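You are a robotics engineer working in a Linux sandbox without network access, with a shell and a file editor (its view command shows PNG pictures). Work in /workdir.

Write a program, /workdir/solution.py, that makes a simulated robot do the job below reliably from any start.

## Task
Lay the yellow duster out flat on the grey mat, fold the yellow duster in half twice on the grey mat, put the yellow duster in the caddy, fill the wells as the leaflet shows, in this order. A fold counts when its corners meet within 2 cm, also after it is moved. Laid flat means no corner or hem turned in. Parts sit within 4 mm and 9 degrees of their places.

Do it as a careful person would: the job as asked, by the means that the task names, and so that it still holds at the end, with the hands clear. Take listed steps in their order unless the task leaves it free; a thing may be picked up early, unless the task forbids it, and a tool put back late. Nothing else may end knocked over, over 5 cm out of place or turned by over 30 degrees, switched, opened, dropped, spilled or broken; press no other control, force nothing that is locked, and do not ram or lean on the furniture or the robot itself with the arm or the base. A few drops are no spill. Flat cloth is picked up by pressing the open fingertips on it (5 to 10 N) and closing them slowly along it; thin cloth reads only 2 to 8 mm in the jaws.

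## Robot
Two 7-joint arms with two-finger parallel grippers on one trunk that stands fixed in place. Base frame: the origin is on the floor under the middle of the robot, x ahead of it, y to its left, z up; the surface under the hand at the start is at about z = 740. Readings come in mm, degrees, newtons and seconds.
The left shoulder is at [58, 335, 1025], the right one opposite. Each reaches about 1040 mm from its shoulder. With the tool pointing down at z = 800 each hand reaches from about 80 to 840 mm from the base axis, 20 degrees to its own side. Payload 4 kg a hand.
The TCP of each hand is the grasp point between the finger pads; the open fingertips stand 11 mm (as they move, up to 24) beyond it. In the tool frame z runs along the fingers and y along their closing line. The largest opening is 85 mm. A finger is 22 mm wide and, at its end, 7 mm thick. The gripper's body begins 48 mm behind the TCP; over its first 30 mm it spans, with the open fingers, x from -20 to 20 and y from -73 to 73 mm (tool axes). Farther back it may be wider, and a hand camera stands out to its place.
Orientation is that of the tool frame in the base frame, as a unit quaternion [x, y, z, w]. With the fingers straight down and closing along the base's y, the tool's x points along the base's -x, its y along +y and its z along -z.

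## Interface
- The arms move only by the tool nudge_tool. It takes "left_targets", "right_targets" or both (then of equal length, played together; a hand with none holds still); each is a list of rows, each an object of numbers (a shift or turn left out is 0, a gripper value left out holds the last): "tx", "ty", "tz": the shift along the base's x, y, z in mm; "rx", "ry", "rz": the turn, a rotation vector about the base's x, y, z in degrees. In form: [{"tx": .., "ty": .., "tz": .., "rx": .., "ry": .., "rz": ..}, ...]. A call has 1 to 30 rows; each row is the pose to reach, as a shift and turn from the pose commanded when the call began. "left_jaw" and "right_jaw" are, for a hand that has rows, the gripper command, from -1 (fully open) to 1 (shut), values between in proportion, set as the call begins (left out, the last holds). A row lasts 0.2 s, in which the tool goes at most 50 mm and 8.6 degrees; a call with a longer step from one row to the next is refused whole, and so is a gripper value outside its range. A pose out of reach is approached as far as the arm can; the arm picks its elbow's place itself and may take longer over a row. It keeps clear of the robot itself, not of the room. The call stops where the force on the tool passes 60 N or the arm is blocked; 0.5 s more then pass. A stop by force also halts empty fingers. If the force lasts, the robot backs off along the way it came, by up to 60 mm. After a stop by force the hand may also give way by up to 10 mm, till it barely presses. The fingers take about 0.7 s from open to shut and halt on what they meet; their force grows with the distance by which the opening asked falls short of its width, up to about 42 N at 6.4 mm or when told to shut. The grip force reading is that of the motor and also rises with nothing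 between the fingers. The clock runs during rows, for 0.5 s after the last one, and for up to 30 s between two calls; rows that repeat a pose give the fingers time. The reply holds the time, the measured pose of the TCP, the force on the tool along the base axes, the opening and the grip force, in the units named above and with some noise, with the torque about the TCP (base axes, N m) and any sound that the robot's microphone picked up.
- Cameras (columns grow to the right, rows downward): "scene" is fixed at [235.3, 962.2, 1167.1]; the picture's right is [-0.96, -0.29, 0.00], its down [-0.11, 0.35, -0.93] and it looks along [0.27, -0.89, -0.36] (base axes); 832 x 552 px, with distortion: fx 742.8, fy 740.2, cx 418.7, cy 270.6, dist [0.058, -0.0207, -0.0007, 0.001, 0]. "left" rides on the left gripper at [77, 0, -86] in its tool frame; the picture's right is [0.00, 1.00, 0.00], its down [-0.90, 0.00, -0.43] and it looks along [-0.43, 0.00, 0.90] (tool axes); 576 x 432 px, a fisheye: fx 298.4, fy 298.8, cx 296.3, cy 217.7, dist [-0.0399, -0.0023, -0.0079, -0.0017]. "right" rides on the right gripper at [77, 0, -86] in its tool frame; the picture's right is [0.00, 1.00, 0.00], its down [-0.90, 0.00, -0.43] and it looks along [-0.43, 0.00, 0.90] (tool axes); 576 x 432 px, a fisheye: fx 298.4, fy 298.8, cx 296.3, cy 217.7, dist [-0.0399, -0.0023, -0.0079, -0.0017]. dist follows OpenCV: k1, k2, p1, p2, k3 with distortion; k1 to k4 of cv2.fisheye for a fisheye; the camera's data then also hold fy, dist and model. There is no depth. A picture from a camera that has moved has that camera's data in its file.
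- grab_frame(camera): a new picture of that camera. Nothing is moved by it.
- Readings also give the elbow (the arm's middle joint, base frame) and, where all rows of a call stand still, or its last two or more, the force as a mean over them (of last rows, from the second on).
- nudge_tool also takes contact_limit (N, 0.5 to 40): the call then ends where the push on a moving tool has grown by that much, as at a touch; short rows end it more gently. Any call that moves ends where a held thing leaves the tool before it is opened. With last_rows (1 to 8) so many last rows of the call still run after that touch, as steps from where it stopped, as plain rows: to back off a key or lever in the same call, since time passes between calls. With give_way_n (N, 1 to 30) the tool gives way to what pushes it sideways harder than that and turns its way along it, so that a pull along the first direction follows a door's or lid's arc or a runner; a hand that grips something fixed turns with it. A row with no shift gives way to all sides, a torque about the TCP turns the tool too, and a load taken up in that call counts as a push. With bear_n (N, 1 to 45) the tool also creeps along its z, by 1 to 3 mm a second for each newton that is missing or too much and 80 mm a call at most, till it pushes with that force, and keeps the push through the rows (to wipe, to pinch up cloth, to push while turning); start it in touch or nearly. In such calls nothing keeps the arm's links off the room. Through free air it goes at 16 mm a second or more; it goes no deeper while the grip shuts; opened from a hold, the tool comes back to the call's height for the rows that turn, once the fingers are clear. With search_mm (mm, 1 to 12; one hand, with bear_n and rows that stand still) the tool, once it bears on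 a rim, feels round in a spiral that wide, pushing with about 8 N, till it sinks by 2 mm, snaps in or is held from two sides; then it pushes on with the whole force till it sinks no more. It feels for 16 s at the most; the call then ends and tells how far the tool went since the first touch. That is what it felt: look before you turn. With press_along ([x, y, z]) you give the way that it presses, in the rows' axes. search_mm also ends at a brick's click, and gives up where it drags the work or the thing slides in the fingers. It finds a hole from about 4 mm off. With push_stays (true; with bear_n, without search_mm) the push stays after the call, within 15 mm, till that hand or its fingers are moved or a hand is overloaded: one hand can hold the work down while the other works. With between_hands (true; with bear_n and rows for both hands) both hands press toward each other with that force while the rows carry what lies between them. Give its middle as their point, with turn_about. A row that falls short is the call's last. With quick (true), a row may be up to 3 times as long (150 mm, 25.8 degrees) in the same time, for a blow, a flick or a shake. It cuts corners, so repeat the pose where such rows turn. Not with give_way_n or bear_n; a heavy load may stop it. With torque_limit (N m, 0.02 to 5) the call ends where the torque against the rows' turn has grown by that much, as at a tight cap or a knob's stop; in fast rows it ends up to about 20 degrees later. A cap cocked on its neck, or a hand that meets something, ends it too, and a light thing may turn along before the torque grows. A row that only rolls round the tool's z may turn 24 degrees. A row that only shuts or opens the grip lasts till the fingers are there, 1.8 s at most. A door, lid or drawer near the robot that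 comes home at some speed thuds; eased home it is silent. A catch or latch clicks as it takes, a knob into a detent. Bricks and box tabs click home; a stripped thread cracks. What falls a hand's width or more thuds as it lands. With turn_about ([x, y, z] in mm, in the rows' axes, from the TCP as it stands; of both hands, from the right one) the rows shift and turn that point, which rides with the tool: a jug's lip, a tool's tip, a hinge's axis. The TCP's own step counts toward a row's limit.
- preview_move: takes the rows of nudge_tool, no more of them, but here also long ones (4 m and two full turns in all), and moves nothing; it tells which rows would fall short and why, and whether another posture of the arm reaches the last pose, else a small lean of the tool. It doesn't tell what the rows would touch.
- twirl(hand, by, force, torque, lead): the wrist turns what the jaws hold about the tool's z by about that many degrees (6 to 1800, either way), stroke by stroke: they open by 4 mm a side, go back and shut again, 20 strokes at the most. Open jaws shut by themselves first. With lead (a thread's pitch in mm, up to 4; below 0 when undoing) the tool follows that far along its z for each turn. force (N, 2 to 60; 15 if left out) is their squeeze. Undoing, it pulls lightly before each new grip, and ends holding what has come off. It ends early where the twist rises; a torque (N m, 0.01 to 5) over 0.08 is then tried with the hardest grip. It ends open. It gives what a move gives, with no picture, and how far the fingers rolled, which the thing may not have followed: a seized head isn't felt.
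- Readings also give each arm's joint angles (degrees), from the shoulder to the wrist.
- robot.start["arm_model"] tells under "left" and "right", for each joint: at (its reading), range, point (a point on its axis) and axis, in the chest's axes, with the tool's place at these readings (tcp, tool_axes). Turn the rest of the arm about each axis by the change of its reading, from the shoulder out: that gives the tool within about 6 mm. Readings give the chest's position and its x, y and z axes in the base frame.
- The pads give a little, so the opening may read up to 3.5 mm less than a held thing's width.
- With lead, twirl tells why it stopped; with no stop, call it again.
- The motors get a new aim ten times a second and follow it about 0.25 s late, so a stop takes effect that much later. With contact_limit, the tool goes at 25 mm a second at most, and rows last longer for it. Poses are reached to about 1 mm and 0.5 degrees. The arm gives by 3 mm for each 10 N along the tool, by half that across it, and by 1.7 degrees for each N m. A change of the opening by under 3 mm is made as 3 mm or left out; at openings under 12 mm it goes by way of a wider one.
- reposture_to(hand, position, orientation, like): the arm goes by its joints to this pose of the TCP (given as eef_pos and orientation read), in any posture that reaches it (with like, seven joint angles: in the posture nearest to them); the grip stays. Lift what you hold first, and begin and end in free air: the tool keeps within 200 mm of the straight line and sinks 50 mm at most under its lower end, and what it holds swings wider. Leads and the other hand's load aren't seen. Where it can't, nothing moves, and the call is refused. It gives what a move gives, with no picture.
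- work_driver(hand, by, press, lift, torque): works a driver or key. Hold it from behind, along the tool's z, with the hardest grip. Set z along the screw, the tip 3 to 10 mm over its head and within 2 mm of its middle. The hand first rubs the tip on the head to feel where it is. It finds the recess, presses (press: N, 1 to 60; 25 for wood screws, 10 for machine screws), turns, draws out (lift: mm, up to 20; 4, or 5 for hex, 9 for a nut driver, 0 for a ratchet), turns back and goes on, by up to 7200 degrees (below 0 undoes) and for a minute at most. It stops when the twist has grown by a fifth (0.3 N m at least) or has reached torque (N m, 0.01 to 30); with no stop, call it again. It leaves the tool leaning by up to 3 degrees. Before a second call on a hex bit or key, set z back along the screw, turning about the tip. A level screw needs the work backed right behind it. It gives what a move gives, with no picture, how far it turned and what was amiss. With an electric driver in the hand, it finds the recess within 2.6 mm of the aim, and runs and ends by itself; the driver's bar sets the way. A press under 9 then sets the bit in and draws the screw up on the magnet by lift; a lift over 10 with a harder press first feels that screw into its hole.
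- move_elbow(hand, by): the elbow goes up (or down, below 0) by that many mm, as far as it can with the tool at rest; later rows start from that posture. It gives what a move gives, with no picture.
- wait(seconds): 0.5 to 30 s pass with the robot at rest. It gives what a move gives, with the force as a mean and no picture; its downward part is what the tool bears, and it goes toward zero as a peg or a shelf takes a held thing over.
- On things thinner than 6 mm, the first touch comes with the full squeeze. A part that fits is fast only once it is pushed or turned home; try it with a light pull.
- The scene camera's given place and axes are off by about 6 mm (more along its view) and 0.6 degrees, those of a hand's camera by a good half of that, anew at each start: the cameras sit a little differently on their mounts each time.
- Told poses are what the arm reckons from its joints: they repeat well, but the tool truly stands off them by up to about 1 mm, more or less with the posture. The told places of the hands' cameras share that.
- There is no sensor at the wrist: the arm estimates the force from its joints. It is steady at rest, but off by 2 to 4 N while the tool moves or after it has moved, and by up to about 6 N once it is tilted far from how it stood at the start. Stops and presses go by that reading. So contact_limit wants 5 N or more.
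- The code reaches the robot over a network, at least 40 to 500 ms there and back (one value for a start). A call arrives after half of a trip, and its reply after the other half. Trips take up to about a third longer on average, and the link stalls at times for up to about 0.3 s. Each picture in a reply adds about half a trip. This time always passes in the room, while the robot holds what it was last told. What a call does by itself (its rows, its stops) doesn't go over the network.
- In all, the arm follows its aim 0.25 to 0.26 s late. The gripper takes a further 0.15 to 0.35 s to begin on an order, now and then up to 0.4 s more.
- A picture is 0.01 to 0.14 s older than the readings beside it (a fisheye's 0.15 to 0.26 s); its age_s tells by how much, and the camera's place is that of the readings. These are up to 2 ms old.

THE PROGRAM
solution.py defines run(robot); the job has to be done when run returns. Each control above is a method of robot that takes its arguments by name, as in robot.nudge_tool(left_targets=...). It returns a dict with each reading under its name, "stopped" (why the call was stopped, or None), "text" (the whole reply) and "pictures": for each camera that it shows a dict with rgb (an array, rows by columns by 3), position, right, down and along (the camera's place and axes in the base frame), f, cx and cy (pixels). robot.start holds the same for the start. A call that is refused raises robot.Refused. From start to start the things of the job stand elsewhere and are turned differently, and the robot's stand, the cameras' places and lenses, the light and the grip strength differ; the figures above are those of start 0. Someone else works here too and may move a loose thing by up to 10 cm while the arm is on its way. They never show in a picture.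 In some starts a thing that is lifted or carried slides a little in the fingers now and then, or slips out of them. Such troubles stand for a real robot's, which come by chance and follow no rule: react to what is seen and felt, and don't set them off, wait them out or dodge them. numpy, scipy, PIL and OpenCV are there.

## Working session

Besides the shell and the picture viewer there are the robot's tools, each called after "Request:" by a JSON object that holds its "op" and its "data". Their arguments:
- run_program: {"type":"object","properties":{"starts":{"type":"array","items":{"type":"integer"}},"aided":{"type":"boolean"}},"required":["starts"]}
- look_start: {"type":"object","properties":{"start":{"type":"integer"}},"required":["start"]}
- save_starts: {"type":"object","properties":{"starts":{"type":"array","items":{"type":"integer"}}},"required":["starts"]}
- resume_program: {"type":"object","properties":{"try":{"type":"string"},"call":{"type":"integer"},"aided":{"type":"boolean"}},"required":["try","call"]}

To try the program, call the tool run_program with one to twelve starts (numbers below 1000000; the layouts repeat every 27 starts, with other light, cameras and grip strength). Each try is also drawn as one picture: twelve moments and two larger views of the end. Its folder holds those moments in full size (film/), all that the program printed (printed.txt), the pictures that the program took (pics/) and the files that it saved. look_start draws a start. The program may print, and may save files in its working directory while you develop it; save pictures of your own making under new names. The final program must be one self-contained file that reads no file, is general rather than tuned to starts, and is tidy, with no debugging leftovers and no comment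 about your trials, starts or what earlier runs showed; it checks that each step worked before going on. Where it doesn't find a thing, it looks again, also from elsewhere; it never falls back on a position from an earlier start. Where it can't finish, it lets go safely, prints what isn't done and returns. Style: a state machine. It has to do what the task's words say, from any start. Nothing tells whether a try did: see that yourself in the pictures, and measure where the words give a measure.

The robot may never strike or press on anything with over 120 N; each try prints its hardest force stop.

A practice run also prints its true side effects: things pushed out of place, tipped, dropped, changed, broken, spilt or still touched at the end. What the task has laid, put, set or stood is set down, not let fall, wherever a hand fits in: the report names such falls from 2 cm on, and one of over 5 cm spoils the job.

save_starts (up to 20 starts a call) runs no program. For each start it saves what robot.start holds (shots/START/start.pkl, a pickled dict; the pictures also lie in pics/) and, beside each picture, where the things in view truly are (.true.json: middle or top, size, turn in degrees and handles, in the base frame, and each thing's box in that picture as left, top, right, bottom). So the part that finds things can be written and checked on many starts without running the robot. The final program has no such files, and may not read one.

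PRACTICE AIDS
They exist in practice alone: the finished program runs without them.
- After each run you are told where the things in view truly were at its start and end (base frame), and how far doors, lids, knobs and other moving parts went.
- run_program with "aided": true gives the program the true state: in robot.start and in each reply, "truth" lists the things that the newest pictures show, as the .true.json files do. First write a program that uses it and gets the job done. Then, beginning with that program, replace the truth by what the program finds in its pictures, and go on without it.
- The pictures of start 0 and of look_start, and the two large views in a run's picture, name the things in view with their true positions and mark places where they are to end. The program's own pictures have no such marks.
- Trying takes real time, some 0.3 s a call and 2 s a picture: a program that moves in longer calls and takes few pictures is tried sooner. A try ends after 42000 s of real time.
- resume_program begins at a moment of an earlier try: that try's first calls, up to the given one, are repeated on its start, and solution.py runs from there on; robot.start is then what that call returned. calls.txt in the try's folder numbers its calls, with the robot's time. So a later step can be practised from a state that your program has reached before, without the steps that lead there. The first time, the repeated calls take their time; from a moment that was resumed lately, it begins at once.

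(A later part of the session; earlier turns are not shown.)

```bash
cd /workdir && cat src/b_robot.py src/a_geometry.py src/d_duster.py src/y_job.py dev/log.py
```

```text
# ---------------------------------------------------------------- gripper and cameras

CAMERA_AT = np.array([77.0, 0.0, -86.0])
CAMERA_AXES = turn([0, -25.5, 0]) @ turn([0, 0, 90])
CLEAR_SIGHT = np.array([-0.26, 0.0, 0.966])
TABLE_TINT = np.array([-0.41, -0.05])


def tip_length(opening):
    """How far the fingertips stand beyond the TCP."""
    return np.interp(opening, [0, 25, 35, 45, 60, 85], [24.2, 24, 23.1, 22, 18.8, 11])


def tips_on(point, tool, opening):
    """The pose that has the fingertips' lowest edge at the point."""
    return point - tool[:, 2] * tip_length(opening) + tool[:, 0] * np.clip(8 * tool[2, 0], -1, 1) * 11, tool


def tips_at(point, tool, opening=0.0):
    """The pose that has the middle between the fingertips at the point."""
    return point - tool[:, 2] * tip_length(opening), tool


def finger_boxes(opening):
    """The fingers, their links and the palm as boxes in the tool frame: lowest and highest corner."""
    pad, tip = opening / 2, tip_length(opening)
    side = np.array([[[-11, pad, tip - 9], [11, pad + 7, tip]],
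                     [[-11, pad, tip - 37], [11, pad + 14, tip - 9]],
                     [[-20, min(pad, 22), -48], [20, pad + 13, tip - 36]],
                     [[-14, pad, -48], [14, min(pad + 36, 73), tip - 36]],
                     [[-14, pad, -48], [14, min(pad + 54, 73), tip - 54]]])
    return np.concatenate([side, side * [1, -1, 1], [[[-20, -73, -92], [20, 73, -48]]]])


class Camera:
    """What has been learnt about a hand's camera: its mount error and its colour cast."""

    def __init__(self):
        self.mount, self.gains = np.zeros(6), np.ones(3, np.float32)

    def balance(self, views):
        """Set the gains so that the table, the greenest wide thing in view, gets its proper tint."""
        tints = np.concatenate([view.tint[view.clear & (view.rgb[..., 1] > 60)][::7] for view in views])
        green = np.array([np.percentile(tints[:, 0], 6), TABLE_TINT[1]])
        for radius in (0.2, 0.12, 0.08, 0.08):
            green = np.median(tints[norm(tints - green) < radius], axis=0)
        self.gains[::2] *= np.exp(TABLE_TINT - green)
        for view in views:
            view.develop()


class View:
    """A picture of a hand's camera, with the pose and the opening of that hand."""

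    def __init__(self, picture, camera, pose, opening):
        self.raw, self.camera, self.opening = picture["rgb"], camera, opening
        self.focal = np.array([picture["f"], picture["fy"]])
        self.centre = np.array([picture["cx"], picture["cy"]])
        self.dist = np.array(picture["dist"], float)
        u, _, vt = np.linalg.svd(np.array([picture[k] for k in ("right", "down", "along")]).T + pose[1] @ CAMERA_AXES / 2)
        self.told_place, self.told_axes = (picture["position"] + pose[0] + pose[1] @ CAMERA_AT) / 2, u @ vt
        tool = self.told_axes @ CAMERA_AXES.T
        self.pose = self.told_place - tool @ CAMERA_AT, tool
        self.develop()

    def develop(self):
        """Balanced colours, their tint (logs of red and blue over green) and the pixels clear of the hand."""
        self.rgb = (np.float32(self.raw) + 8) * self.camera.gains - 8
        logs = np.log(cv2.GaussianBlur(self.rgb, (0, 0), 0.8) + 8)
        self.tint = logs[..., ::2] - logs[..., 1:2]
        hidden = np.full(self.rgb.shape[:2], 1, np.uint8)
        cv2.circle(hidden, tuple(int(v) for v in self.centre), int(self.focal[0] * 0.97), 0, -1)
        for box in finger_boxes(self.opening):
            corners = self.pose[0] + np.array(list(itertools.product(*box.T))) @ self.pose[1].T
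            cv2.fillConvexPoly(hidden, cv2.convexHull(np.int32(self.project(corners))), 1)
        hidden[:2] = hidden[-2:] = 1
        self.clear = cv2.dilate(hidden, np.ones((7, 7), np.uint8)) == 0

    def placed(self, mount=None):
        mount = self.camera.mount if mount is None else mount
        return self.told_place + self.told_axes @ mount[:3], self.told_axes @ turn(mount[3:])

    def bent(self, angle):
        k, a2 = self.dist, angle * angle
        return angle * (1 + a2 * (k[0] + a2 * (k[1] + a2 * (k[2] + a2 * k[3]))))

    def project(self, points):
        place, axes = self.placed()
        q = (np.asarray(points, float) - place) @ axes
        radius = np.hypot(q[..., 0], q[..., 1]) + 1e-9
        angle = np.arctan2(radius, q[..., 2])
        spread = np.where(angle < 1.25, self.bent(angle), angle) / radius
        return q[..., :2] * spread[..., None] * self.focal + self.centre

    def rays(self, pixels, mount=None):
        q = (np.asarray(pixels, float) - self.centre) / self.focal
        radius = norm(q) + 1e-9
        angle = radius.copy()
        for _ in range(6):
            angle += radius - self.bent(angle)
        place, axes = self.placed(mount)
        rays = np.concatenate([q * (np.sin(angle) / radius)[..., None], np.cos(angle)[..., None]], -1)
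        return place, rays @ axes.T

    def ground(self, pixels, z, mount=None):
        """Where the pixels' rays meet the level z."""
        place, rays = self.rays(pixels, mount)
        return place + rays * ((z - place[2]) / np.minimum(rays[..., 2], -1e-3))[..., None]

    def sample(self, points, *images):
        """For each image its values at the pixels of the points; zero outside the picture."""
        pixels = np.float32(self.project(points))
        grid = pixels.reshape(len(pixels), -1, 2)
        return [cv2.remap(np.float32(image), grid, None, cv2.INTER_LINEAR).reshape(pixels.shape[:-1] + image.shape[2:])
                for image in images]


# ---------------------------------------------------------------- arms

TRAVEL_Z, VAULT_Z = TABLE_Z + 140, TABLE_Z + 230


class Arm:
    """Closed-form joint angles of an arm, to judge reach and to choose a posture."""

    def __init__(self, start, hand):
        model = start["arm_model"][hand]
        points, axes = np.array(model["point"], float), unit(model["axis"])
        tcp, self.tool = np.array(model["tcp"], float), np.array(model["tool_axes"], float).T
        for i in range(6, -1, -1):
            back = turn(-axes[i] * model["at"][i])
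            points[i:], tcp = (points[i:] - points[i]) @ back.T + points[i], back @ (tcp - points[i]) + points[i]
            axes[i:], self.tool = axes[i:] @ back.T, back @ self.tool
        self.signs, self.ranges = np.sign(axes.sum(1)), np.array(model["range"], float)
        self.shoulder = points[1] + start["chest position"]
        self.upper, self.fore, self.hand = np.diff([*points[1::2, 2], tcp[2]])

    def reach(self, pose):
        """From the shoulder to the wrist."""
        return pose[0] - self.hand * pose[1][:, 2] - self.shoulder

    def limbs(self, pose):
        """The upper arm, the forearm and the hand as vectors, with the elbow up."""
        reach = self.reach(pose)
        way, span = unit(reach), np.clip(norm(reach), 150, self.upper + self.fore - 0.1)
        along = (self.upper ** 2 + span ** 2 - self.fore ** 2) / (2 * span)
        upper = way * along + unit(UP - way * way[2]) * np.sqrt(self.upper ** 2 - along ** 2)
        return np.array([upper, way * span - upper, pose[1][:, 2] * self.hand])

    def spine(self, pose):
        """Points along the arm's middle, down to the gripper."""
        return self.shoulder + np.cumsum(np.repeat(self.limbs(pose) / 12, 12, axis=0), axis=0)[:-6]

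    def joints(self, pose):
        angles, frame = [], np.eye(3)
        for limb in self.limbs(pose):
            x, y, z = frame.T @ unit(limb)
            swing, bend = np.degrees([np.arctan2(y, x), np.arccos(np.clip(z, -1, 1))])
            if len(angles) == 4 and abs(swing) > 90:
                swing, bend = wrap(swing + 180), -bend
            frame = frame @ turn(UP * swing) @ turn([0, bend, 0])
            angles += [swing, bend]
        return np.array(angles + [heading((frame.T @ pose[1] @ self.tool.T)[:, 0])]) * self.signs

    def slack(self, pose):
        """Degrees left to the nearest limit; a stretched arm counts as one."""
        joints = self.joints(pose)
        return min(np.min(joints - self.ranges[:, 0]), np.min(self.ranges[:, 1] - joints), joints[3] - 20)

    def round_shoulder(self, path):
        """The path, bent outward where the wrist would come too near to the shoulder."""
        reaches = level([self.reach(pose) for pose in path])
        outward = np.maximum(min(*norm(reaches[[0, -1]]), 300) - norm(reaches), 0)
        return [(place + by, tool) for (place, tool), by in zip(path, unit(reaches) * outward[:, None])]

    def wound_yaw(self, pose, joints=None):
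        """The pose's yaw, counted on through whole turns as the wrist has to make them."""
        cut = heading(self.reach(pose))
        if joints is not None:
            angles = np.array(joints) * self.signs
            cut -= angles[6] + angles[4] * np.cos(np.radians(angles[5]))
        return wrap(yaw_and_lean(pose[1])[0], cut)


class Rig:
    """The robot, with its latest readings and moves given as poses."""

    def __init__(self, robot):
        self.robot, self.reading = robot, robot.start
        self.arms = {hand: Arm(robot.start, hand) for hand in HANDS}
        self.cameras = {hand: Camera() for hand in HANDS}

    def call(self, control, **arguments):
        try:
            self.reading = getattr(self.robot, control)(**arguments)
        except self.robot.Refused as refusal:
            raise Setback(f"{control} was refused: {refusal}") from None
        return self.reading["stopped"]

    def pose(self, hand):
        return (np.array(self.reading[hand + "_eef_pos"], float),
                Rotation.from_quat(self.reading[hand + "_orientation"]).as_matrix())

    def opening(self, hand):
        return self.reading[hand + "_width"]

    def squeeze(self, hand):
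        return self.reading[hand + "_grip_force"]

    def force(self, hand):
        return np.array(self.reading[hand + "_wrist_force"], float)

    def view(self, hand, picture):
        return View(picture, self.cameras[hand], self.pose(hand), self.opening(hand))

    def look(self, hand):
        time.sleep(0.4)
        return self.view(hand, self.robot.grab_frame(camera=hand)["pictures"][hand])

    def rows(self, hand, path):
        place, tool = self.pose(hand)
        rows, last = [], np.zeros(3)
        for point, rotation in path:
            spin = rotvec(rotation @ tool.T)
            last = spin - 360 * unit(spin) if norm(spin) > 90 and spin @ last < 0 else spin
            rows.append(dict(zip(("tx", "ty", "tz", "rx", "ry", "rz"), map(float, [*(point - place), *last]))))
        return rows

    def nudge(self, rows, jaws=None, **options):
        options.update({hand + "_targets": rows[hand] for hand in rows})
        options.update({hand + "_jaw": float(np.clip(1 - opening / 42.5, -1, 1)) for hand, opening in (jaws or {}).items()})
        return self.call("nudge_tool", **options)

    def hold(self, hands, jaws=None, rows=1, **options):
        return self.nudge({hand: [{"tz": 0.0}] * rows for hand in hands}, jaws, **options)

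    def paths(self, goals, step, swing, unwind):
        """Poses in small steps through each hand's goals, all hands reaching theirs together."""
        def state(hand, pose, last_yaw):
            yaw, lean = yaw_and_lean(pose[1])
            return np.r_[pose[0], lean, self.arms[hand].wound_yaw(pose) if unwind else wrap(yaw, last_yaw - 180)]

        def poses(hand, way, count):
            straight = [(s[:3], attitude(s[6], s[3:6])) for s in now[hand] + np.outer(np.arange(count + 1) / count, way)]
            return self.arms[hand].round_shoulder(straight) if unwind else straight

        def rows_needed(hand, way):
            path = poses(hand, way, 8)
            return 8 * max(max(norm(b[0] - a[0]) / step, norm(rotvec(b[1] @ a[1].T)) / swing) for a, b in zip(path, path[1:]))

        goals = {hand: goal if isinstance(goal, list) else [goal] for hand, goal in goals.items()}
        now, paths = {}, {hand: [] for hand in goals}
        for hand in goals:
            now[hand] = state(hand, self.pose(hand), 0)
            now[hand][6] = self.arms[hand].wound_yaw(self.pose(hand), self.reading[hand + "_joint angles"])
        for leg in zip(*goals.values()):
            ways = {hand: state(hand, pose, now[hand][6]) - now[hand] for hand, pose in zip(goals, leg)}
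            count = int(max(rows_needed(hand, way) for hand, way in ways.items())) + 1
            for hand, way in ways.items():
                paths[hand] += poses(hand, way, count)[1:]
                now[hand] = now[hand] + way
        return paths

    def miss(self, hand, pose):
        place, tool = self.pose(hand)
        return max(norm(place - pose[0]), 2 * norm(rotvec(tool @ pose[1].T)))

    def move(self, goals, jaws=None, step=40.0, swing=7.5, unwind=False, **options):
        """Move through the goals. Returns why the robot stopped, if it did."""
        paths = self.paths(goals, step, swing, unwind)
        for first in range(0, len(next(iter(paths.values()))), 30):
            parts = {hand: path[first:first + 30] for hand, path in paths.items()}
            stopped = self.nudge({hand: self.rows(hand, part) for hand, part in parts.items()}, jaws, **options)
            if stopped:
                return stopped
            jaws = None
            if "bear_n" not in options and any(self.miss(hand, part[-1]) > 4 for hand, part in parts.items()):
                rest = self.paths({hand: part[-1] for hand, part in parts.items()}, step, swing, False)
                stopped = self.nudge({hand: self.rows(hand, path[:30]) for hand, path in rest.items()}, **options)
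                if stopped or any(self.miss(hand, part[-1]) > 8 for hand, part in parts.items()):
                    return stopped or "out of reach"
        return None

    def shift(self, shifts, **options):
        return self.move({hand: (self.pose(hand)[0] + by, self.pose(hand)[1]) for hand, by in shifts.items()}, **options)

    def repose(self, hand, pose):
        """Go to the pose by the joints, into the posture with the elbow up."""
        return self.call("reposture_to", hand=hand, position=pose[0].tolist(), like=self.arms[hand].joints(pose).tolist(),
                         orientation=Rotation.from_matrix(pose[1]).as_quat().tolist())

    def go(self, goals, **options):
        stopped = self.move(goals, **options)
        if stopped:
            raise Setback(f"a move was stopped: {stopped}")

    def fly(self, goals, jaws=None, height=TRAVEL_Z):
        """Go to the goals through free air: up, across and down."""
        legs = {hand: [at_least(self.pose(hand), height), at_least(goal, height), goal] for hand, goal in goals.items()}
        if self.move(legs, jaws, step=45, swing=8, unwind=True):
            for hand, goal in goals.items():
                if self.miss(hand, goal) > 8:
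                    self.vault(hand, goal)
            self.go(goals, jaws=jaws)

    def vault(self, hand, goal):
        """Go over the goal by the joints, high above everything."""
        self.move({hand: at_least(self.pose(hand), VAULT_Z)})
        self.repose(hand, self.roomy(hand, [at_least(goal, VAULT_Z - less) for less in (0, 30, 60)], lambda pose: [pose]))

    def room(self, hand, pose, other=None):
        """The arm's slack at the pose. Nearness to the other arm, if its pose is given, counts as a limit."""
        slack = self.arms[hand].slack(pose)
        if other is None:
            return slack
        gap = norm(self.arms[hand].spine(pose)[:, None] - self.arms[OTHER[hand]].spine(other)).min()
        return min(slack, (gap - 100) / 3)

    def roomy(self, hand, choices, poses_of, slack=4.0, other=None):
        """The first choice whose poses leave the arm that much room, else the one that leaves most."""
        def least(choice):
            return min(self.room(hand, pose, other) for pose in poses_of(choice))

        for choice in choices:
            if least(choice) >= slack:
                return choice
        return max(choices, key=least)

    def viewpoint(self, hand, target, yaw, distance, lean=(0.0, 0.0, 0.0)):
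        """A pose in easy reach from which the camera has the target clear of the fingers."""
        outward = unit(level(target - self.arms[hand].shoulder))
        tools = [attitude(yaw + twist, lean + extra * outward) for extra, twist in
                 sorted(itertools.product(range(-20, 50, 5), range(-45, 46, 15)), key=lambda o: 3 * abs(o[0]) + abs(o[1]))]
        poses = [(target - tool @ (distance * CLEAR_SIGHT + CAMERA_AT), tool) for tool in tools]
        return self.roomy(hand, poses, lambda pose: [pose], 15)

    def look_at(self, hand, target, yaw, distance, lean=(0.0, 0.0, 0.0)):
        self.fly({hand: self.viewpoint(hand, target, yaw, distance, lean)})
        return self.look(hand)
"""Lay out and fold the duster, put it in the caddy, then fill the caddy's wells.

Units are mm, degrees and newtons, in the robot's base frame unless a Frame is named.
A pose is a pair: the place of the TCP and the tool's rotation matrix.
"""
import itertools
import time
from dataclasses import dataclass

import cv2
import numpy as np
from scipy.ndimage import gaussian_filter1d
from scipy.optimize import least_squares
from scipy.spatial.transform import Rotation

LEFT, RIGHT = HANDS = ("left", "right")
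OTHER = {LEFT: RIGHT, RIGHT: LEFT}
UP = np.array([0.0, 0.0, 1.0])
FINGERS_DOWN = np.diag([-1.0, 1.0, -1.0])
TABLE_Z = 740.0


class Setback(Exception):
    """A step did not have the result it should have."""


# ---------------------------------------------------------------- geometry

def norm(v):
    return np.linalg.norm(v, axis=-1)


def unit(v):
    v = np.asarray(v, float)
    return v / np.maximum(norm(v), 1e-9)[..., None]


def level(v):
    return np.asarray(v, float) * [1, 1, 0]


def wrap(angle, low=-180.0):
    return (angle - low) % 360 + low


def heading(v):
    return np.degrees(np.arctan2(v[1], v[0]))


def toward(angle):
    return np.array([np.cos(np.radians(angle)), np.sin(np.radians(angle)), 0.0])


def turn(rotvec):
    """Rotation matrix of a rotation vector in degrees."""
    return cv2.Rodrigues(np.radians(np.asarray(rotvec, float)))[0]


def rotvec(matrix):
    return Rotation.from_matrix(matrix).as_rotvec(degrees=True)


def attitude(yaw, lean=(0.0, 0.0, 0.0)):
    """Tool rotation: yaw about the vertical, then the fingers lean along a level vector of degrees."""
    return turn(np.cross(lean, UP)) @ turn(UP * yaw) @ FINGERS_DOWN


def yaw_and_lean(tool):
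    lean = unit(level(tool[:, 2])) * np.degrees(np.arccos(np.clip(-tool[2, 2], -1, 1)))
    return heading(-(turn(np.cross(UP, lean)) @ tool)[:, 0]), lean


def raised(pose, by):
    return pose[0] + UP * by, pose[1]


def at_least(pose, z):
    return raised(pose, max(z - pose[0][2], 0))


class Frame:
    """A level frame on the table."""

    def __init__(self, origin, yaw):
        self.origin, self.yaw = np.array(origin, float), float(yaw)
        self.ex, self.ey = toward(yaw), toward(yaw + 90)
        self.axes = np.array([self.ex, self.ey, UP])

    def at(self, x, y, z=0.0):
        return self.origin + x * self.ex + y * self.ey + z * UP

    def world(self, points):
        return self.origin + np.asarray(points, float) @ self.axes

    def local(self, points):
        return (np.asarray(points, float) - self.origin) @ self.axes.T

    def tool(self, yaw, lean_x=0.0, lean_y=0.0):
        return attitude(self.yaw + yaw, lean_x * self.ex + lean_y * self.ey)
# ---------------------------------------------------------------- seeing the duster

DUSTER = 302.0


class Patch:
    """The largest yellow patch on a level of a frame, seen from above. Its points are in that frame."""

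    def __init__(self, views, frame, xs, ys, z=1.0):
        xs, ys = np.arange(*xs, 1.0), np.arange(*ys, 1.0)
        cells = grid(frame, xs, ys, z)
        yellow, known = np.zeros((2, len(xs), len(ys)), bool)
        for view in views:
            tint, raw, clear = view.sample(cells, view.tint, view.raw, view.clear)
            glaring = (raw[..., :2].min(-1) > 245) & (raw[..., 2] < 225)
            yellow |= (is_yellow(tint) | glaring) & (clear > 0.99) & ~known
            known |= clear > 0.99
        known[[0, -1]] = known[:, [0, -1]] = False
        solid = cv2.morphologyEx(np.uint8(yellow), cv2.MORPH_OPEN, np.ones((3, 3), np.uint8))
        contours = cv2.findContours(solid, cv2.RETR_EXTERNAL, cv2.CHAIN_APPROX_NONE)[0]
        contour = max(contours, key=cv2.contourArea, default=None)
        if contour is None or cv2.contourArea(contour) < 1500:
            raise Setback("the duster is not in view")
        j, i = contour[:, 0].T
        self.frame, self.area = frame, cv2.contourArea(contour)
        self.outline = np.c_[xs[i], ys[j], np.full(len(i), z)]
        self.is_edge = cv2.erode(np.uint8(known), np.ones((5, 5), np.uint8))[i, j] > 0
        self.edge = self.outline[self.is_edge]
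        centre, size, angle = cv2.minAreaRect(np.float32(self.outline[:, :2]))
        self.centre, self.yaw = np.array([*centre, z]), wrap(2 * 2 * angle) / 4
        self.size = np.ptp(self.outline @ toward(self.yaw)), np.ptp(self.outline @ toward(self.yaw + 90))

    def corner(self, angle):
        """The corner that points toward the angle, or None where it is hidden."""
        way = toward(angle)
        tip = (self.outline @ way).argmax()
        if not self.is_edge[norm(self.outline - self.outline[tip]) < 6].all():
            return None
        return self.outline[tip] + 1.5 * way

    def corners(self, yaw=None):
        """Far right, far left, near left and near right."""
        yaw = self.yaw if yaw is None else yaw
        return [self.corner(yaw + angle) for angle in (-45, 45, 135, 225)]

    def extent(self, angle, low, high):
        """How far the edge lies toward the angle, in the band from low to high across it."""
        along, across = self.outline @ toward(angle), self.outline @ np.abs(toward(angle + 90))
        ends = []
        for middle in np.arange(low, high + 1, 2.0):
            band = np.flatnonzero(np.abs(across - middle) < 1)
            if len(band) and self.is_edge[band[along[band].argmax()]]:
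                ends.append(along[band].max() + 0.5)
        if len(ends) < 3:
            raise Setback("an edge of the duster is hidden")
        return float(np.median(ends))

    def span(self, angle, low, high):
        return self.extent(angle, low, high) + self.extent(angle + 180, low, high)

    def hollows(self, corners):
        """For the side after each corner, how far the outline falls back behind the line to the next corner."""
        depths = []
        for first, second in zip(corners, np.roll(corners, -1, 0)):
            x, y, _ = Frame(first, heading(second - first)).local(self.edge).T
            beside = (x > 20) & (x < norm(second - first) - 20) & (y < np.minimum(x, norm(second - first) - x))
            depths.append(np.percentile(y[beside], 95) if beside.any() else 0.0)
        return np.array(depths)
# ---------------------------------------------------------------- the state machine

class Job(DusterSteps, BottleSteps):
    """Each state is a method that returns the next one."""

    def __init__(self, robot):
        self.rig = ClothHands(robot)
        self.first_views = {hand: self.rig.view(hand, robot.start["pictures"][hand]) for hand in HANDS}
        self.mat = self.duster = None
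        self.stretches = self.smoothings = 0
        self.caddy = self.leaflet = self.held = self.grasp = self.goal = self.roll = None
        self.bottles, self.filled, self.failed = {}, [], []

    def survey(self):
        """Find the mat, and calibrate both hands' cameras on it."""
        rig, views = self.rig, list(self.first_views.values())
        for view in views:
            view.camera.balance([view])
        self.mat = guess_mat(views)
        if self.mat is None:
            raise Setback("the mat was not found")
        rig.repose(LEFT, rig.viewpoint(LEFT, self.mat.at(0, 330), 130, 330))
        rig.repose(RIGHT, rig.viewpoint(RIGHT, self.mat.origin, 150, 380))
        views += [rig.look(RIGHT), rig.look_at(RIGHT, self.mat.at(0, -30), 310, 350)]
        self.park(RIGHT)
        views += [rig.look_at(LEFT, self.mat.origin, yaw, distance) for yaw, distance in ((230, 380), (60, 340))]
        for camera in rig.cameras.values():
            camera.balance([view for view in views if view.camera is camera])
        self.mat = fit_mat(views, self.mat, list(rig.cameras.values()))
        self.park(LEFT)
        return self.find_duster

    def run(self):
        state = self.survey
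        for _ in range(60):
            if not state:
                return
            try:
                state = state()
            except Setback as setback:
                print(f"{state.__name__}: {setback}")
                if not self.bottles or len(self.failed) > 5:
                    return
                state = self.recover


def run(robot):
    Job(robot).run()
# dev logging
import pickle, functools, os
LOG=open('log.txt','w'); TRUTH={}; VIEWS=[]
def log(*a): print(*a,file=LOG,flush=True)
def note(r):
    for t in r.get('truth') or []: TRUTH[t['name']+('_top' if 'top' in t else '')]=t
class Spy:
    def __init__(s,robot): s.r=robot; s.start=robot.start; s.Refused=robot.Refused; s.n=0; note(robot.start)
    def __getattr__(s,name):
        def f(**k):
            r=getattr(s.r,name)(**k); s.n+=1; note(r)
            if name=='grab_frame': log(s.n,'look',k['camera'],rel())
            elif name!='preview_move':
                hs=[h for h in HANDS if h+'_targets' in k or k.get('hand')==h]
                log(s.n,name[:5],'t%.0f'%r['time'],*['%s p%s F%s w%.1f g%.0f q%s'%(h[0],np.round(r[h+'_eef_pos']).astype(int).tolist(),np.round(r[h+'_wrist_force']).astype(int).tolist(),r[h+'_width'],r[h+'_grip_force'],np.round(r[h+'_joint angles']).astype(int).tolist()) for h in hs],r['stopped'] or '',r.get('sound') or '')
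            return r
        return f
BOT={}
def rel():
    if JOB and JOB.caddy:
        out=[]
        for k,t in TRUTH.items():
            if ('paint' in k or 'glue' in k or k=='caddy') and 'shirt' not in k:
                now=[*t['centre'],t['tilt'],t['yaw'] if k=='caddy' else 0]
                if k not in BOT or np.abs(np.subtract(now,BOT[k])).max()>1: BOT[k]=now; out.append('%s%s'%(k[:3],[int(x) for x in now]))
        if JOB.bottles or JOB.filled: return ' '.join(out)
    if 'yellow duster' not in TRUTH or 'grey mat' not in TRUTH: return ''
    t=TRUTH['grey mat']; m=JOB.mat if JOB and JOB.mat else Frame([*t['centre'][:2],744],wrap(t['yaw']+90)); d=TRUTH['yellow duster']
    return '%s top %d open %.2f'%(np.round(m.local(d['own_corners'])).astype(int).tolist(),d['top_z']-744,d['lies_open'])
JOB=None
log(os.getcwd()); np.set_printoptions(suppress=True,linewidth=200)
Job.note=lambda self,*a: log('#>',*a)
Job.peek=lambda self: [self.rig.view(h,self.rig.robot.grab_frame(camera=h)['pictures'][h]) for h in (HANDS if self.smoothings else HANDS[:1])]
def traced(f):
    @functools.wraps(f)
    def g(self,*a,**k):
        log('##',f.__name__,self.rig.robot.n,rel())
        pickle.dump(dict(state=f.__name__,cameras={h:(c.mount,c.gains) for h,c in self.rig.cameras.items()},mat=self.mat and (self.mat.origin,self.mat.yaw)),open('state.pkl','wb'))
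        try: return f(self,*a,**k)
        except Setback as e: log('!!',f.__name__,e); raise
    return g
for name in 'survey find_duster clear_corners lay_flat check_flat stretch fold_once check_strip fold_twice check_packet stow check_stowed find_bottles fetch set_aside insert check_wells finish recover'.split():
    if hasattr(Job,name): setattr(Job,name,traced(getattr(Job,name)))
_view=Rig.view
def view(self,hand,picture):
    p=dict(picture); p['rgb']=cv2.imencode('.png',p['rgb'])[1]
    pickle.dump(dict(hand=hand,picture=p,pose=self.pose(hand),opening=self.opening(hand),truth=dict(TRUTH),mount=self.cameras[hand].mount,gains=self.cameras[hand].gains),open('view%03d%s.pkl'%(self.robot.n,hand[0]),'wb'))
    return _view(self,hand,picture)
Rig.view=view
def run(robot):
    global JOB
    JOB=Job(Spy(robot)); JOB.run(); log('## end',JOB.rig.robot.n,rel())
```

```bash
cd /workdir && ./lk.sh 092; cat runs/092_start351/log.txt | cut -c1-200; cat sh.sh lk.sh f2.sh; ls runs/092_start351 runs/092_start351/pics
```

```text
3  [[-4, -164, 1], [-21, -141, 5], [-20, -123, 6], [-2, -148, 2]] top 21
#> nip 1 [ 18. -16.   0.]
13  [[1, -169, 1], [-1, -156, 3], [-8, -132, 6], [-2, -148, 1]] top 21
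#> nip 2 [  8. -26.   0.]
20  [[1, -175, 1], [6, -175, 2], [-2, -157, 5], [-2, -148, 1]] top 22
## end 20 [[1, -175, 1], [6, -175, 2], [-2, -157, 5], [-2, -148, 1]] top 22
/workdir/runs/092_start351
1 nudge t274 r p[459, -458, 985] F[0, -1, 0] w30.0 g0 q[-33, 20, -20, 96, 7, 66, 60]  
2 nudge t276 l p[440, -191, 1024] F[0, 2, -1] w3.5 g0 q[49, 42, -12, 51, 9, 78, 32]  
3 look left [[-4, -164, 1], [-21, -141, 5], [-20, -123, 6], [-2, -148, 2]] top 21 open 0.29
4 nudge t279 l p[471, 122, 984] F[0, 2, 0] w3.5 g0 q[24, 24, -4, 88, 1, 68, 23]  
5 nudge t283 r p[521, -313, 809] F[-1, -2, 0] w0.0 g17 q[-12, 56, -1, 72, -19, 81, -28]  
6 look right [[-4, -164, 1], [-21, -141, 5], [-20, -123, 6], [-2, -148, 2]] top 21 open 0.29
#> nip 1 [ 18. -16.   0.]
7 nudge t286 r p[505, -304, 796] F[1, -2, -1] w0.0 g18 q[-16, 40, -14, 105, -10, 37, 13]  
8 nudge t287 r p[505, -303, 773] F[1, -2, 0] w0.0 g18 q[-16, 43, -13, 106, -10, 34, 13]  
9 nudge t288 r p[505, -303, 770] F[-1, -2, 8] w0.0 g17 q[-16, 43, -14, 106, -10, 33, 13]  
10 nudge t289 r p[523, -319, 770] F[-2, 0, 6] w0.0 g17 q[-17, 45, -13, 102, -10, 37, 15]  
11 nudge t290 r p[524, -320, 797] F[0, -2, -1] w0.0 g17 q[-17, 42, -13, 101, -10, 40, 14]  
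12 nudge t293 r p[530, -315, 809] F[0, -2, 0] w0.0 g17 q[-11, 57, -1, 70, -19, 83, -28]  
13 look right [[1, -169, 1], [-1, -156, 3], [-8, -132, 6], [-2, -148, 1]] top 21 open 0.29
#> nip 2 [  8. -26.   0.]
14 nudge t296 r p[518, -291, 796] F[0, -2, 2] w0.0 g17 q[-14, 41, -13, 103, -11, 38, 12]  
15 nudge t296 r p[518, -291, 773] F[1, -1, 1] w0.0 g18 q[-14, 44, -13, 103, -11, 35, 12]  
16 nudge t298 r p[519, -291, 770] F[-1, -2, 8] w0.0 g17 q[-13, 44, -13, 104, -11, 34, 12]  
17 nudge t299 r p[526, -316, 771] F[0, 2, 7] w0.0 g17 q[-16, 45, -13, 102, -10, 36, 14]  
18 nudge t300 r p[525, -318, 797] F[0, -2, -1] w0.0 g17 q[-16, 42, -12, 101, -10, 40, 13]  
19 nudge t302 r p[533, -316, 809] F[-1, -2, -1] w0.0 g17 q[-11, 58, 0, 69, -20, 83, -28]  
20 look right [[1, -175, 1], [6, -175, 2], [-2, -157, 5], [-2, -148, 1]] top 22 open 0.28
## end 20 [[1, -175, 1], [6, -175, 2], [-2, -157, 5], [-2, -148, 1]] top 22 open 0.28
#!/bin/bash
# sh.sh RUNDIR first count [cols] : montage of saved views
python - "$@" <<'P'
import sys
from sv import *
d=glob.glob('runs/'+sys.argv[1]+'*')[0]; fs=sorted(glob.glob(d+'/view*.pkl')); a=int(sys.argv[2]); n=int(sys.argv[3])
fs=fs[a:a+n] if a>=0 or a+n<0 else fs[a:]
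show([loadv(f).raw for f in fs],int(sys.argv[4]) if len(sys.argv)>4 else 4,float(sys.argv[5]) if len(sys.argv)>5 else 0.7,[f[-8:-4] for f in fs])
P
#!/bin/bash
grep -v "^[0-9]* nudge\|^/workdir" runs/$1*/log.txt | sed 's/look \(left\|right\)//; s/ open.*//' | awk '{k=$0; sub(/^[0-9]+ /,"",k); if(k!=p)print; p=k}' | cut -c1-160
#!/bin/bash
# f2.sh RUN : one line a start: strip offsets, pinch moves, packet and end corners relative to c2
python - "$@" <<'P'
import glob,re,sys,numpy as np
def arr(l):
    m=re.search(r'(\[\[.*\]\]) top',l); return np.array(eval(m[1]),float) if m else None
def fmt(a): return ' '.join('%3d,%3d'%tuple(r[:2]) for r in a)
def gap(c): return np.linalg.norm(c[:,None]-c,axis=2).max()
for d in sorted(sum([glob.glob(f'runs/{r}_*') for r in sys.argv[1:]],[])):
    L=open(d+'/log.txt').read(); var=re.search('## var (.*)',L); var=var[1] if var else ''
    bad=re.findall('!! (.*)',L)
    if '## fold_twice' not in L or '## check_packet' not in L: print(d[5:],var,bad); continue
    seg=L[L.index('## fold_twice'):L.index('## check_packet')].split('\n'); b=arr(seg[0])
    looks=[arr(l) for l in seg if ' look ' in l]; p=[q for q in looks if np.ptp(q[:,1])>200][-1]
    fin=next(arr(l) for l in L[L.index('## check_packet'):].split('\n') if ' look ' in l); end=arr(L[L.index('## end'):].split('\n')[0])
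    ws=re.findall(r'#> lost (.*)',L)[1:]
    print(d[5:8],d[-3:],'%-9s'%var,'strip',fmt([b[0]-b[3],b[1]-b[2]]),'| pinched',fmt([p[0]-p[3],p[1]-p[2]]),'| packet',fmt((fin-fin[2])[[0,1,3]]),'max %2d'%gap(fin),'| end',fmt((end-end[2])[[0,1,3]]),'max %2d'%gap(end),ws,*bad)
P
runs/092_start351:
calls.txt
film
film.png
log.txt
pics
printed.txt
solution.py
view000l.pkl
view000r.pkl
view003l.pkl
view006r.pkl
view013r.pkl
view020r.pkl

runs/092_start351/pics:
204_left.json
204_left.png
207_left.json
207_left.png
210_right.json
210_right.png
218_right.json
218_right.png
226_right.json
226_right.png
```

```bash
cd /workdir && ./sh.sh 092 2 4 2 1.2
```

```text
(no output)
```

View /workdir/v/a.png

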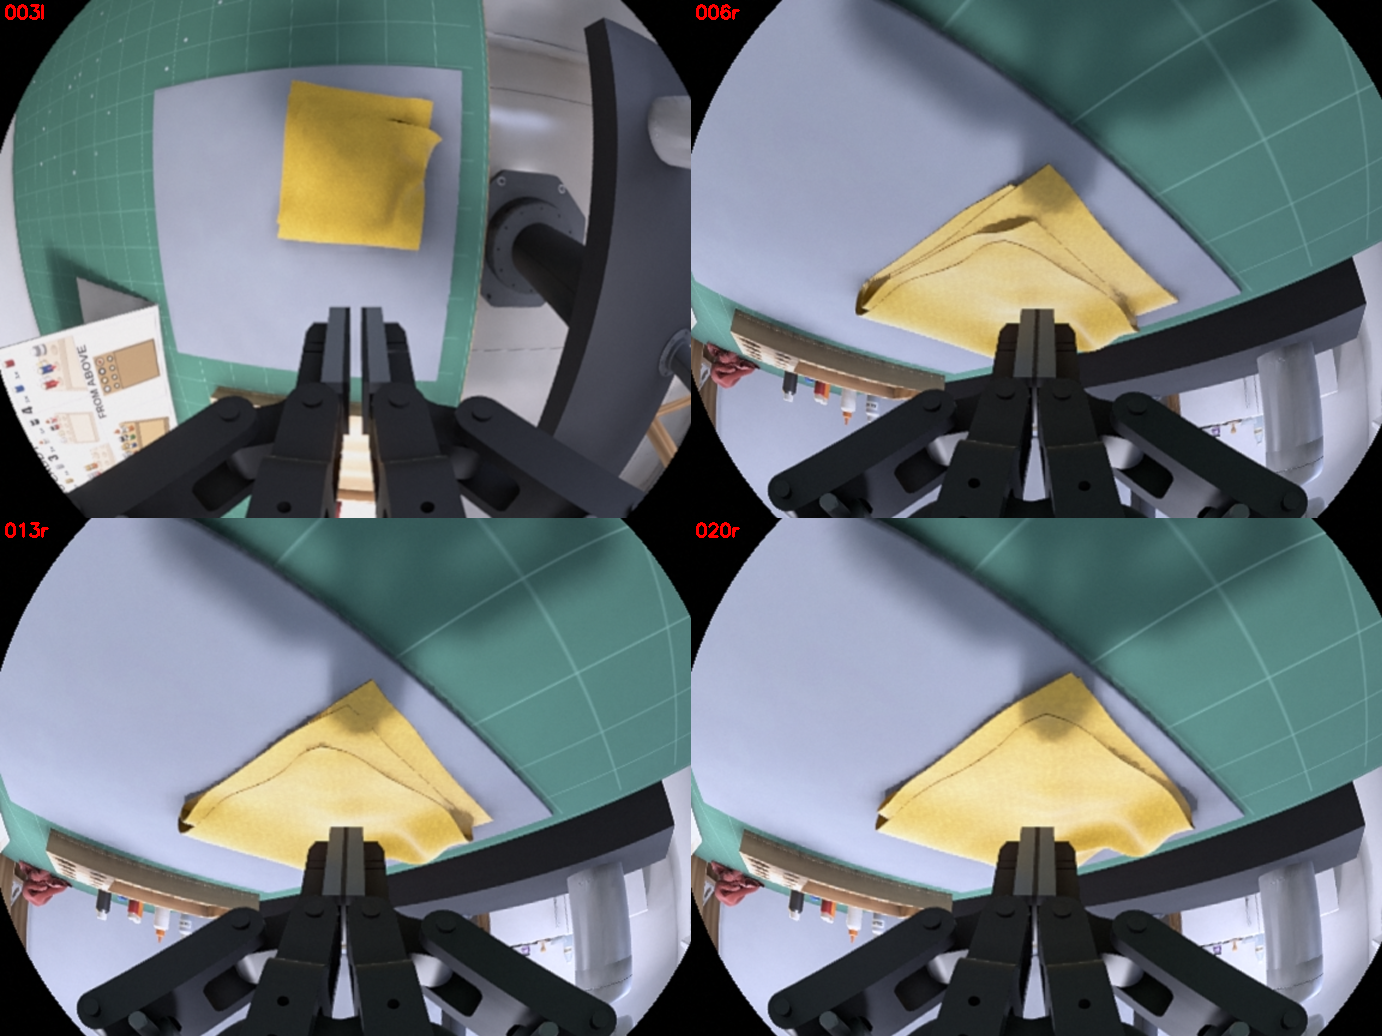

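```bash
cd /workdir && ./lk.sh 091; cat dev/t2.py; ./sh.sh 091 3 20 4 0.62
```

```text
## fold_twice 0 [[-7, -150, 4], [-4, 151, 4], [-14, 154, 1], [-2, -146, 4]] top 17
3  [[-7, -150, 4], [-4, 151, 4], [-14, 154, 1], [-2, -146, 4]] top 17
#> xs {'left': -131.00000000000003, 'right': -19.5} goal {'left': -133.0, 'right': -15.5} {'left': 160.5, 'right': 152.5} {'left': -139.50000000000003, 'right':
9  [[-7, -150, 4], [-4, 151, 4], [-14, 154, 1], [-2, -146, 4]] top 17
17  [[-7, -151, 4], [-7, 136, 6], [-14, 137, 0], [-2, -147, 4]] top 14
26  [[-6, -152, 4], [-9, 123, 17], [-16, 122, 3], [-2, -148, 4]] top 20
29  [[-6, -152, 4], [-10, 109, 43], [-16, 109, 31], [-2, -148, 4]] top 43
32  [[-4, -164, 4], [-7, -113, 28], [-13, -112, 15], [-2, -148, 5]] top 32
33  [[-4, -164, 4], [-7, -113, 28], [-13, -113, 15], [-2, -148, 5]] top 32
35  [[-4, -164, 1], [-21, -141, 4], [-20, -124, 6], [-2, -148, 2]] top 32
39  [[-4, -164, 1], [-21, -141, 5], [-20, -123, 6], [-2, -148, 2]] top 21
## check_packet 42 [[-4, -164, 1], [-21, -141, 5], [-20, -123, 6], [-2, -148, 2]] top 21
46  [[-4, -164, 1], [-21, -141, 5], [-20, -123, 6], [-2, -148, 2]] top 21
#> packet [158. 168.] -6 0.256
## end 48 [[-4, -164, 1], [-21, -141, 5], [-20, -123, 6], [-2, -148, 2]] top 21
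FROM='088'
def then(job):
    job.smoothings=1
    job.stow=lambda: None
    return job.fold_twice
```

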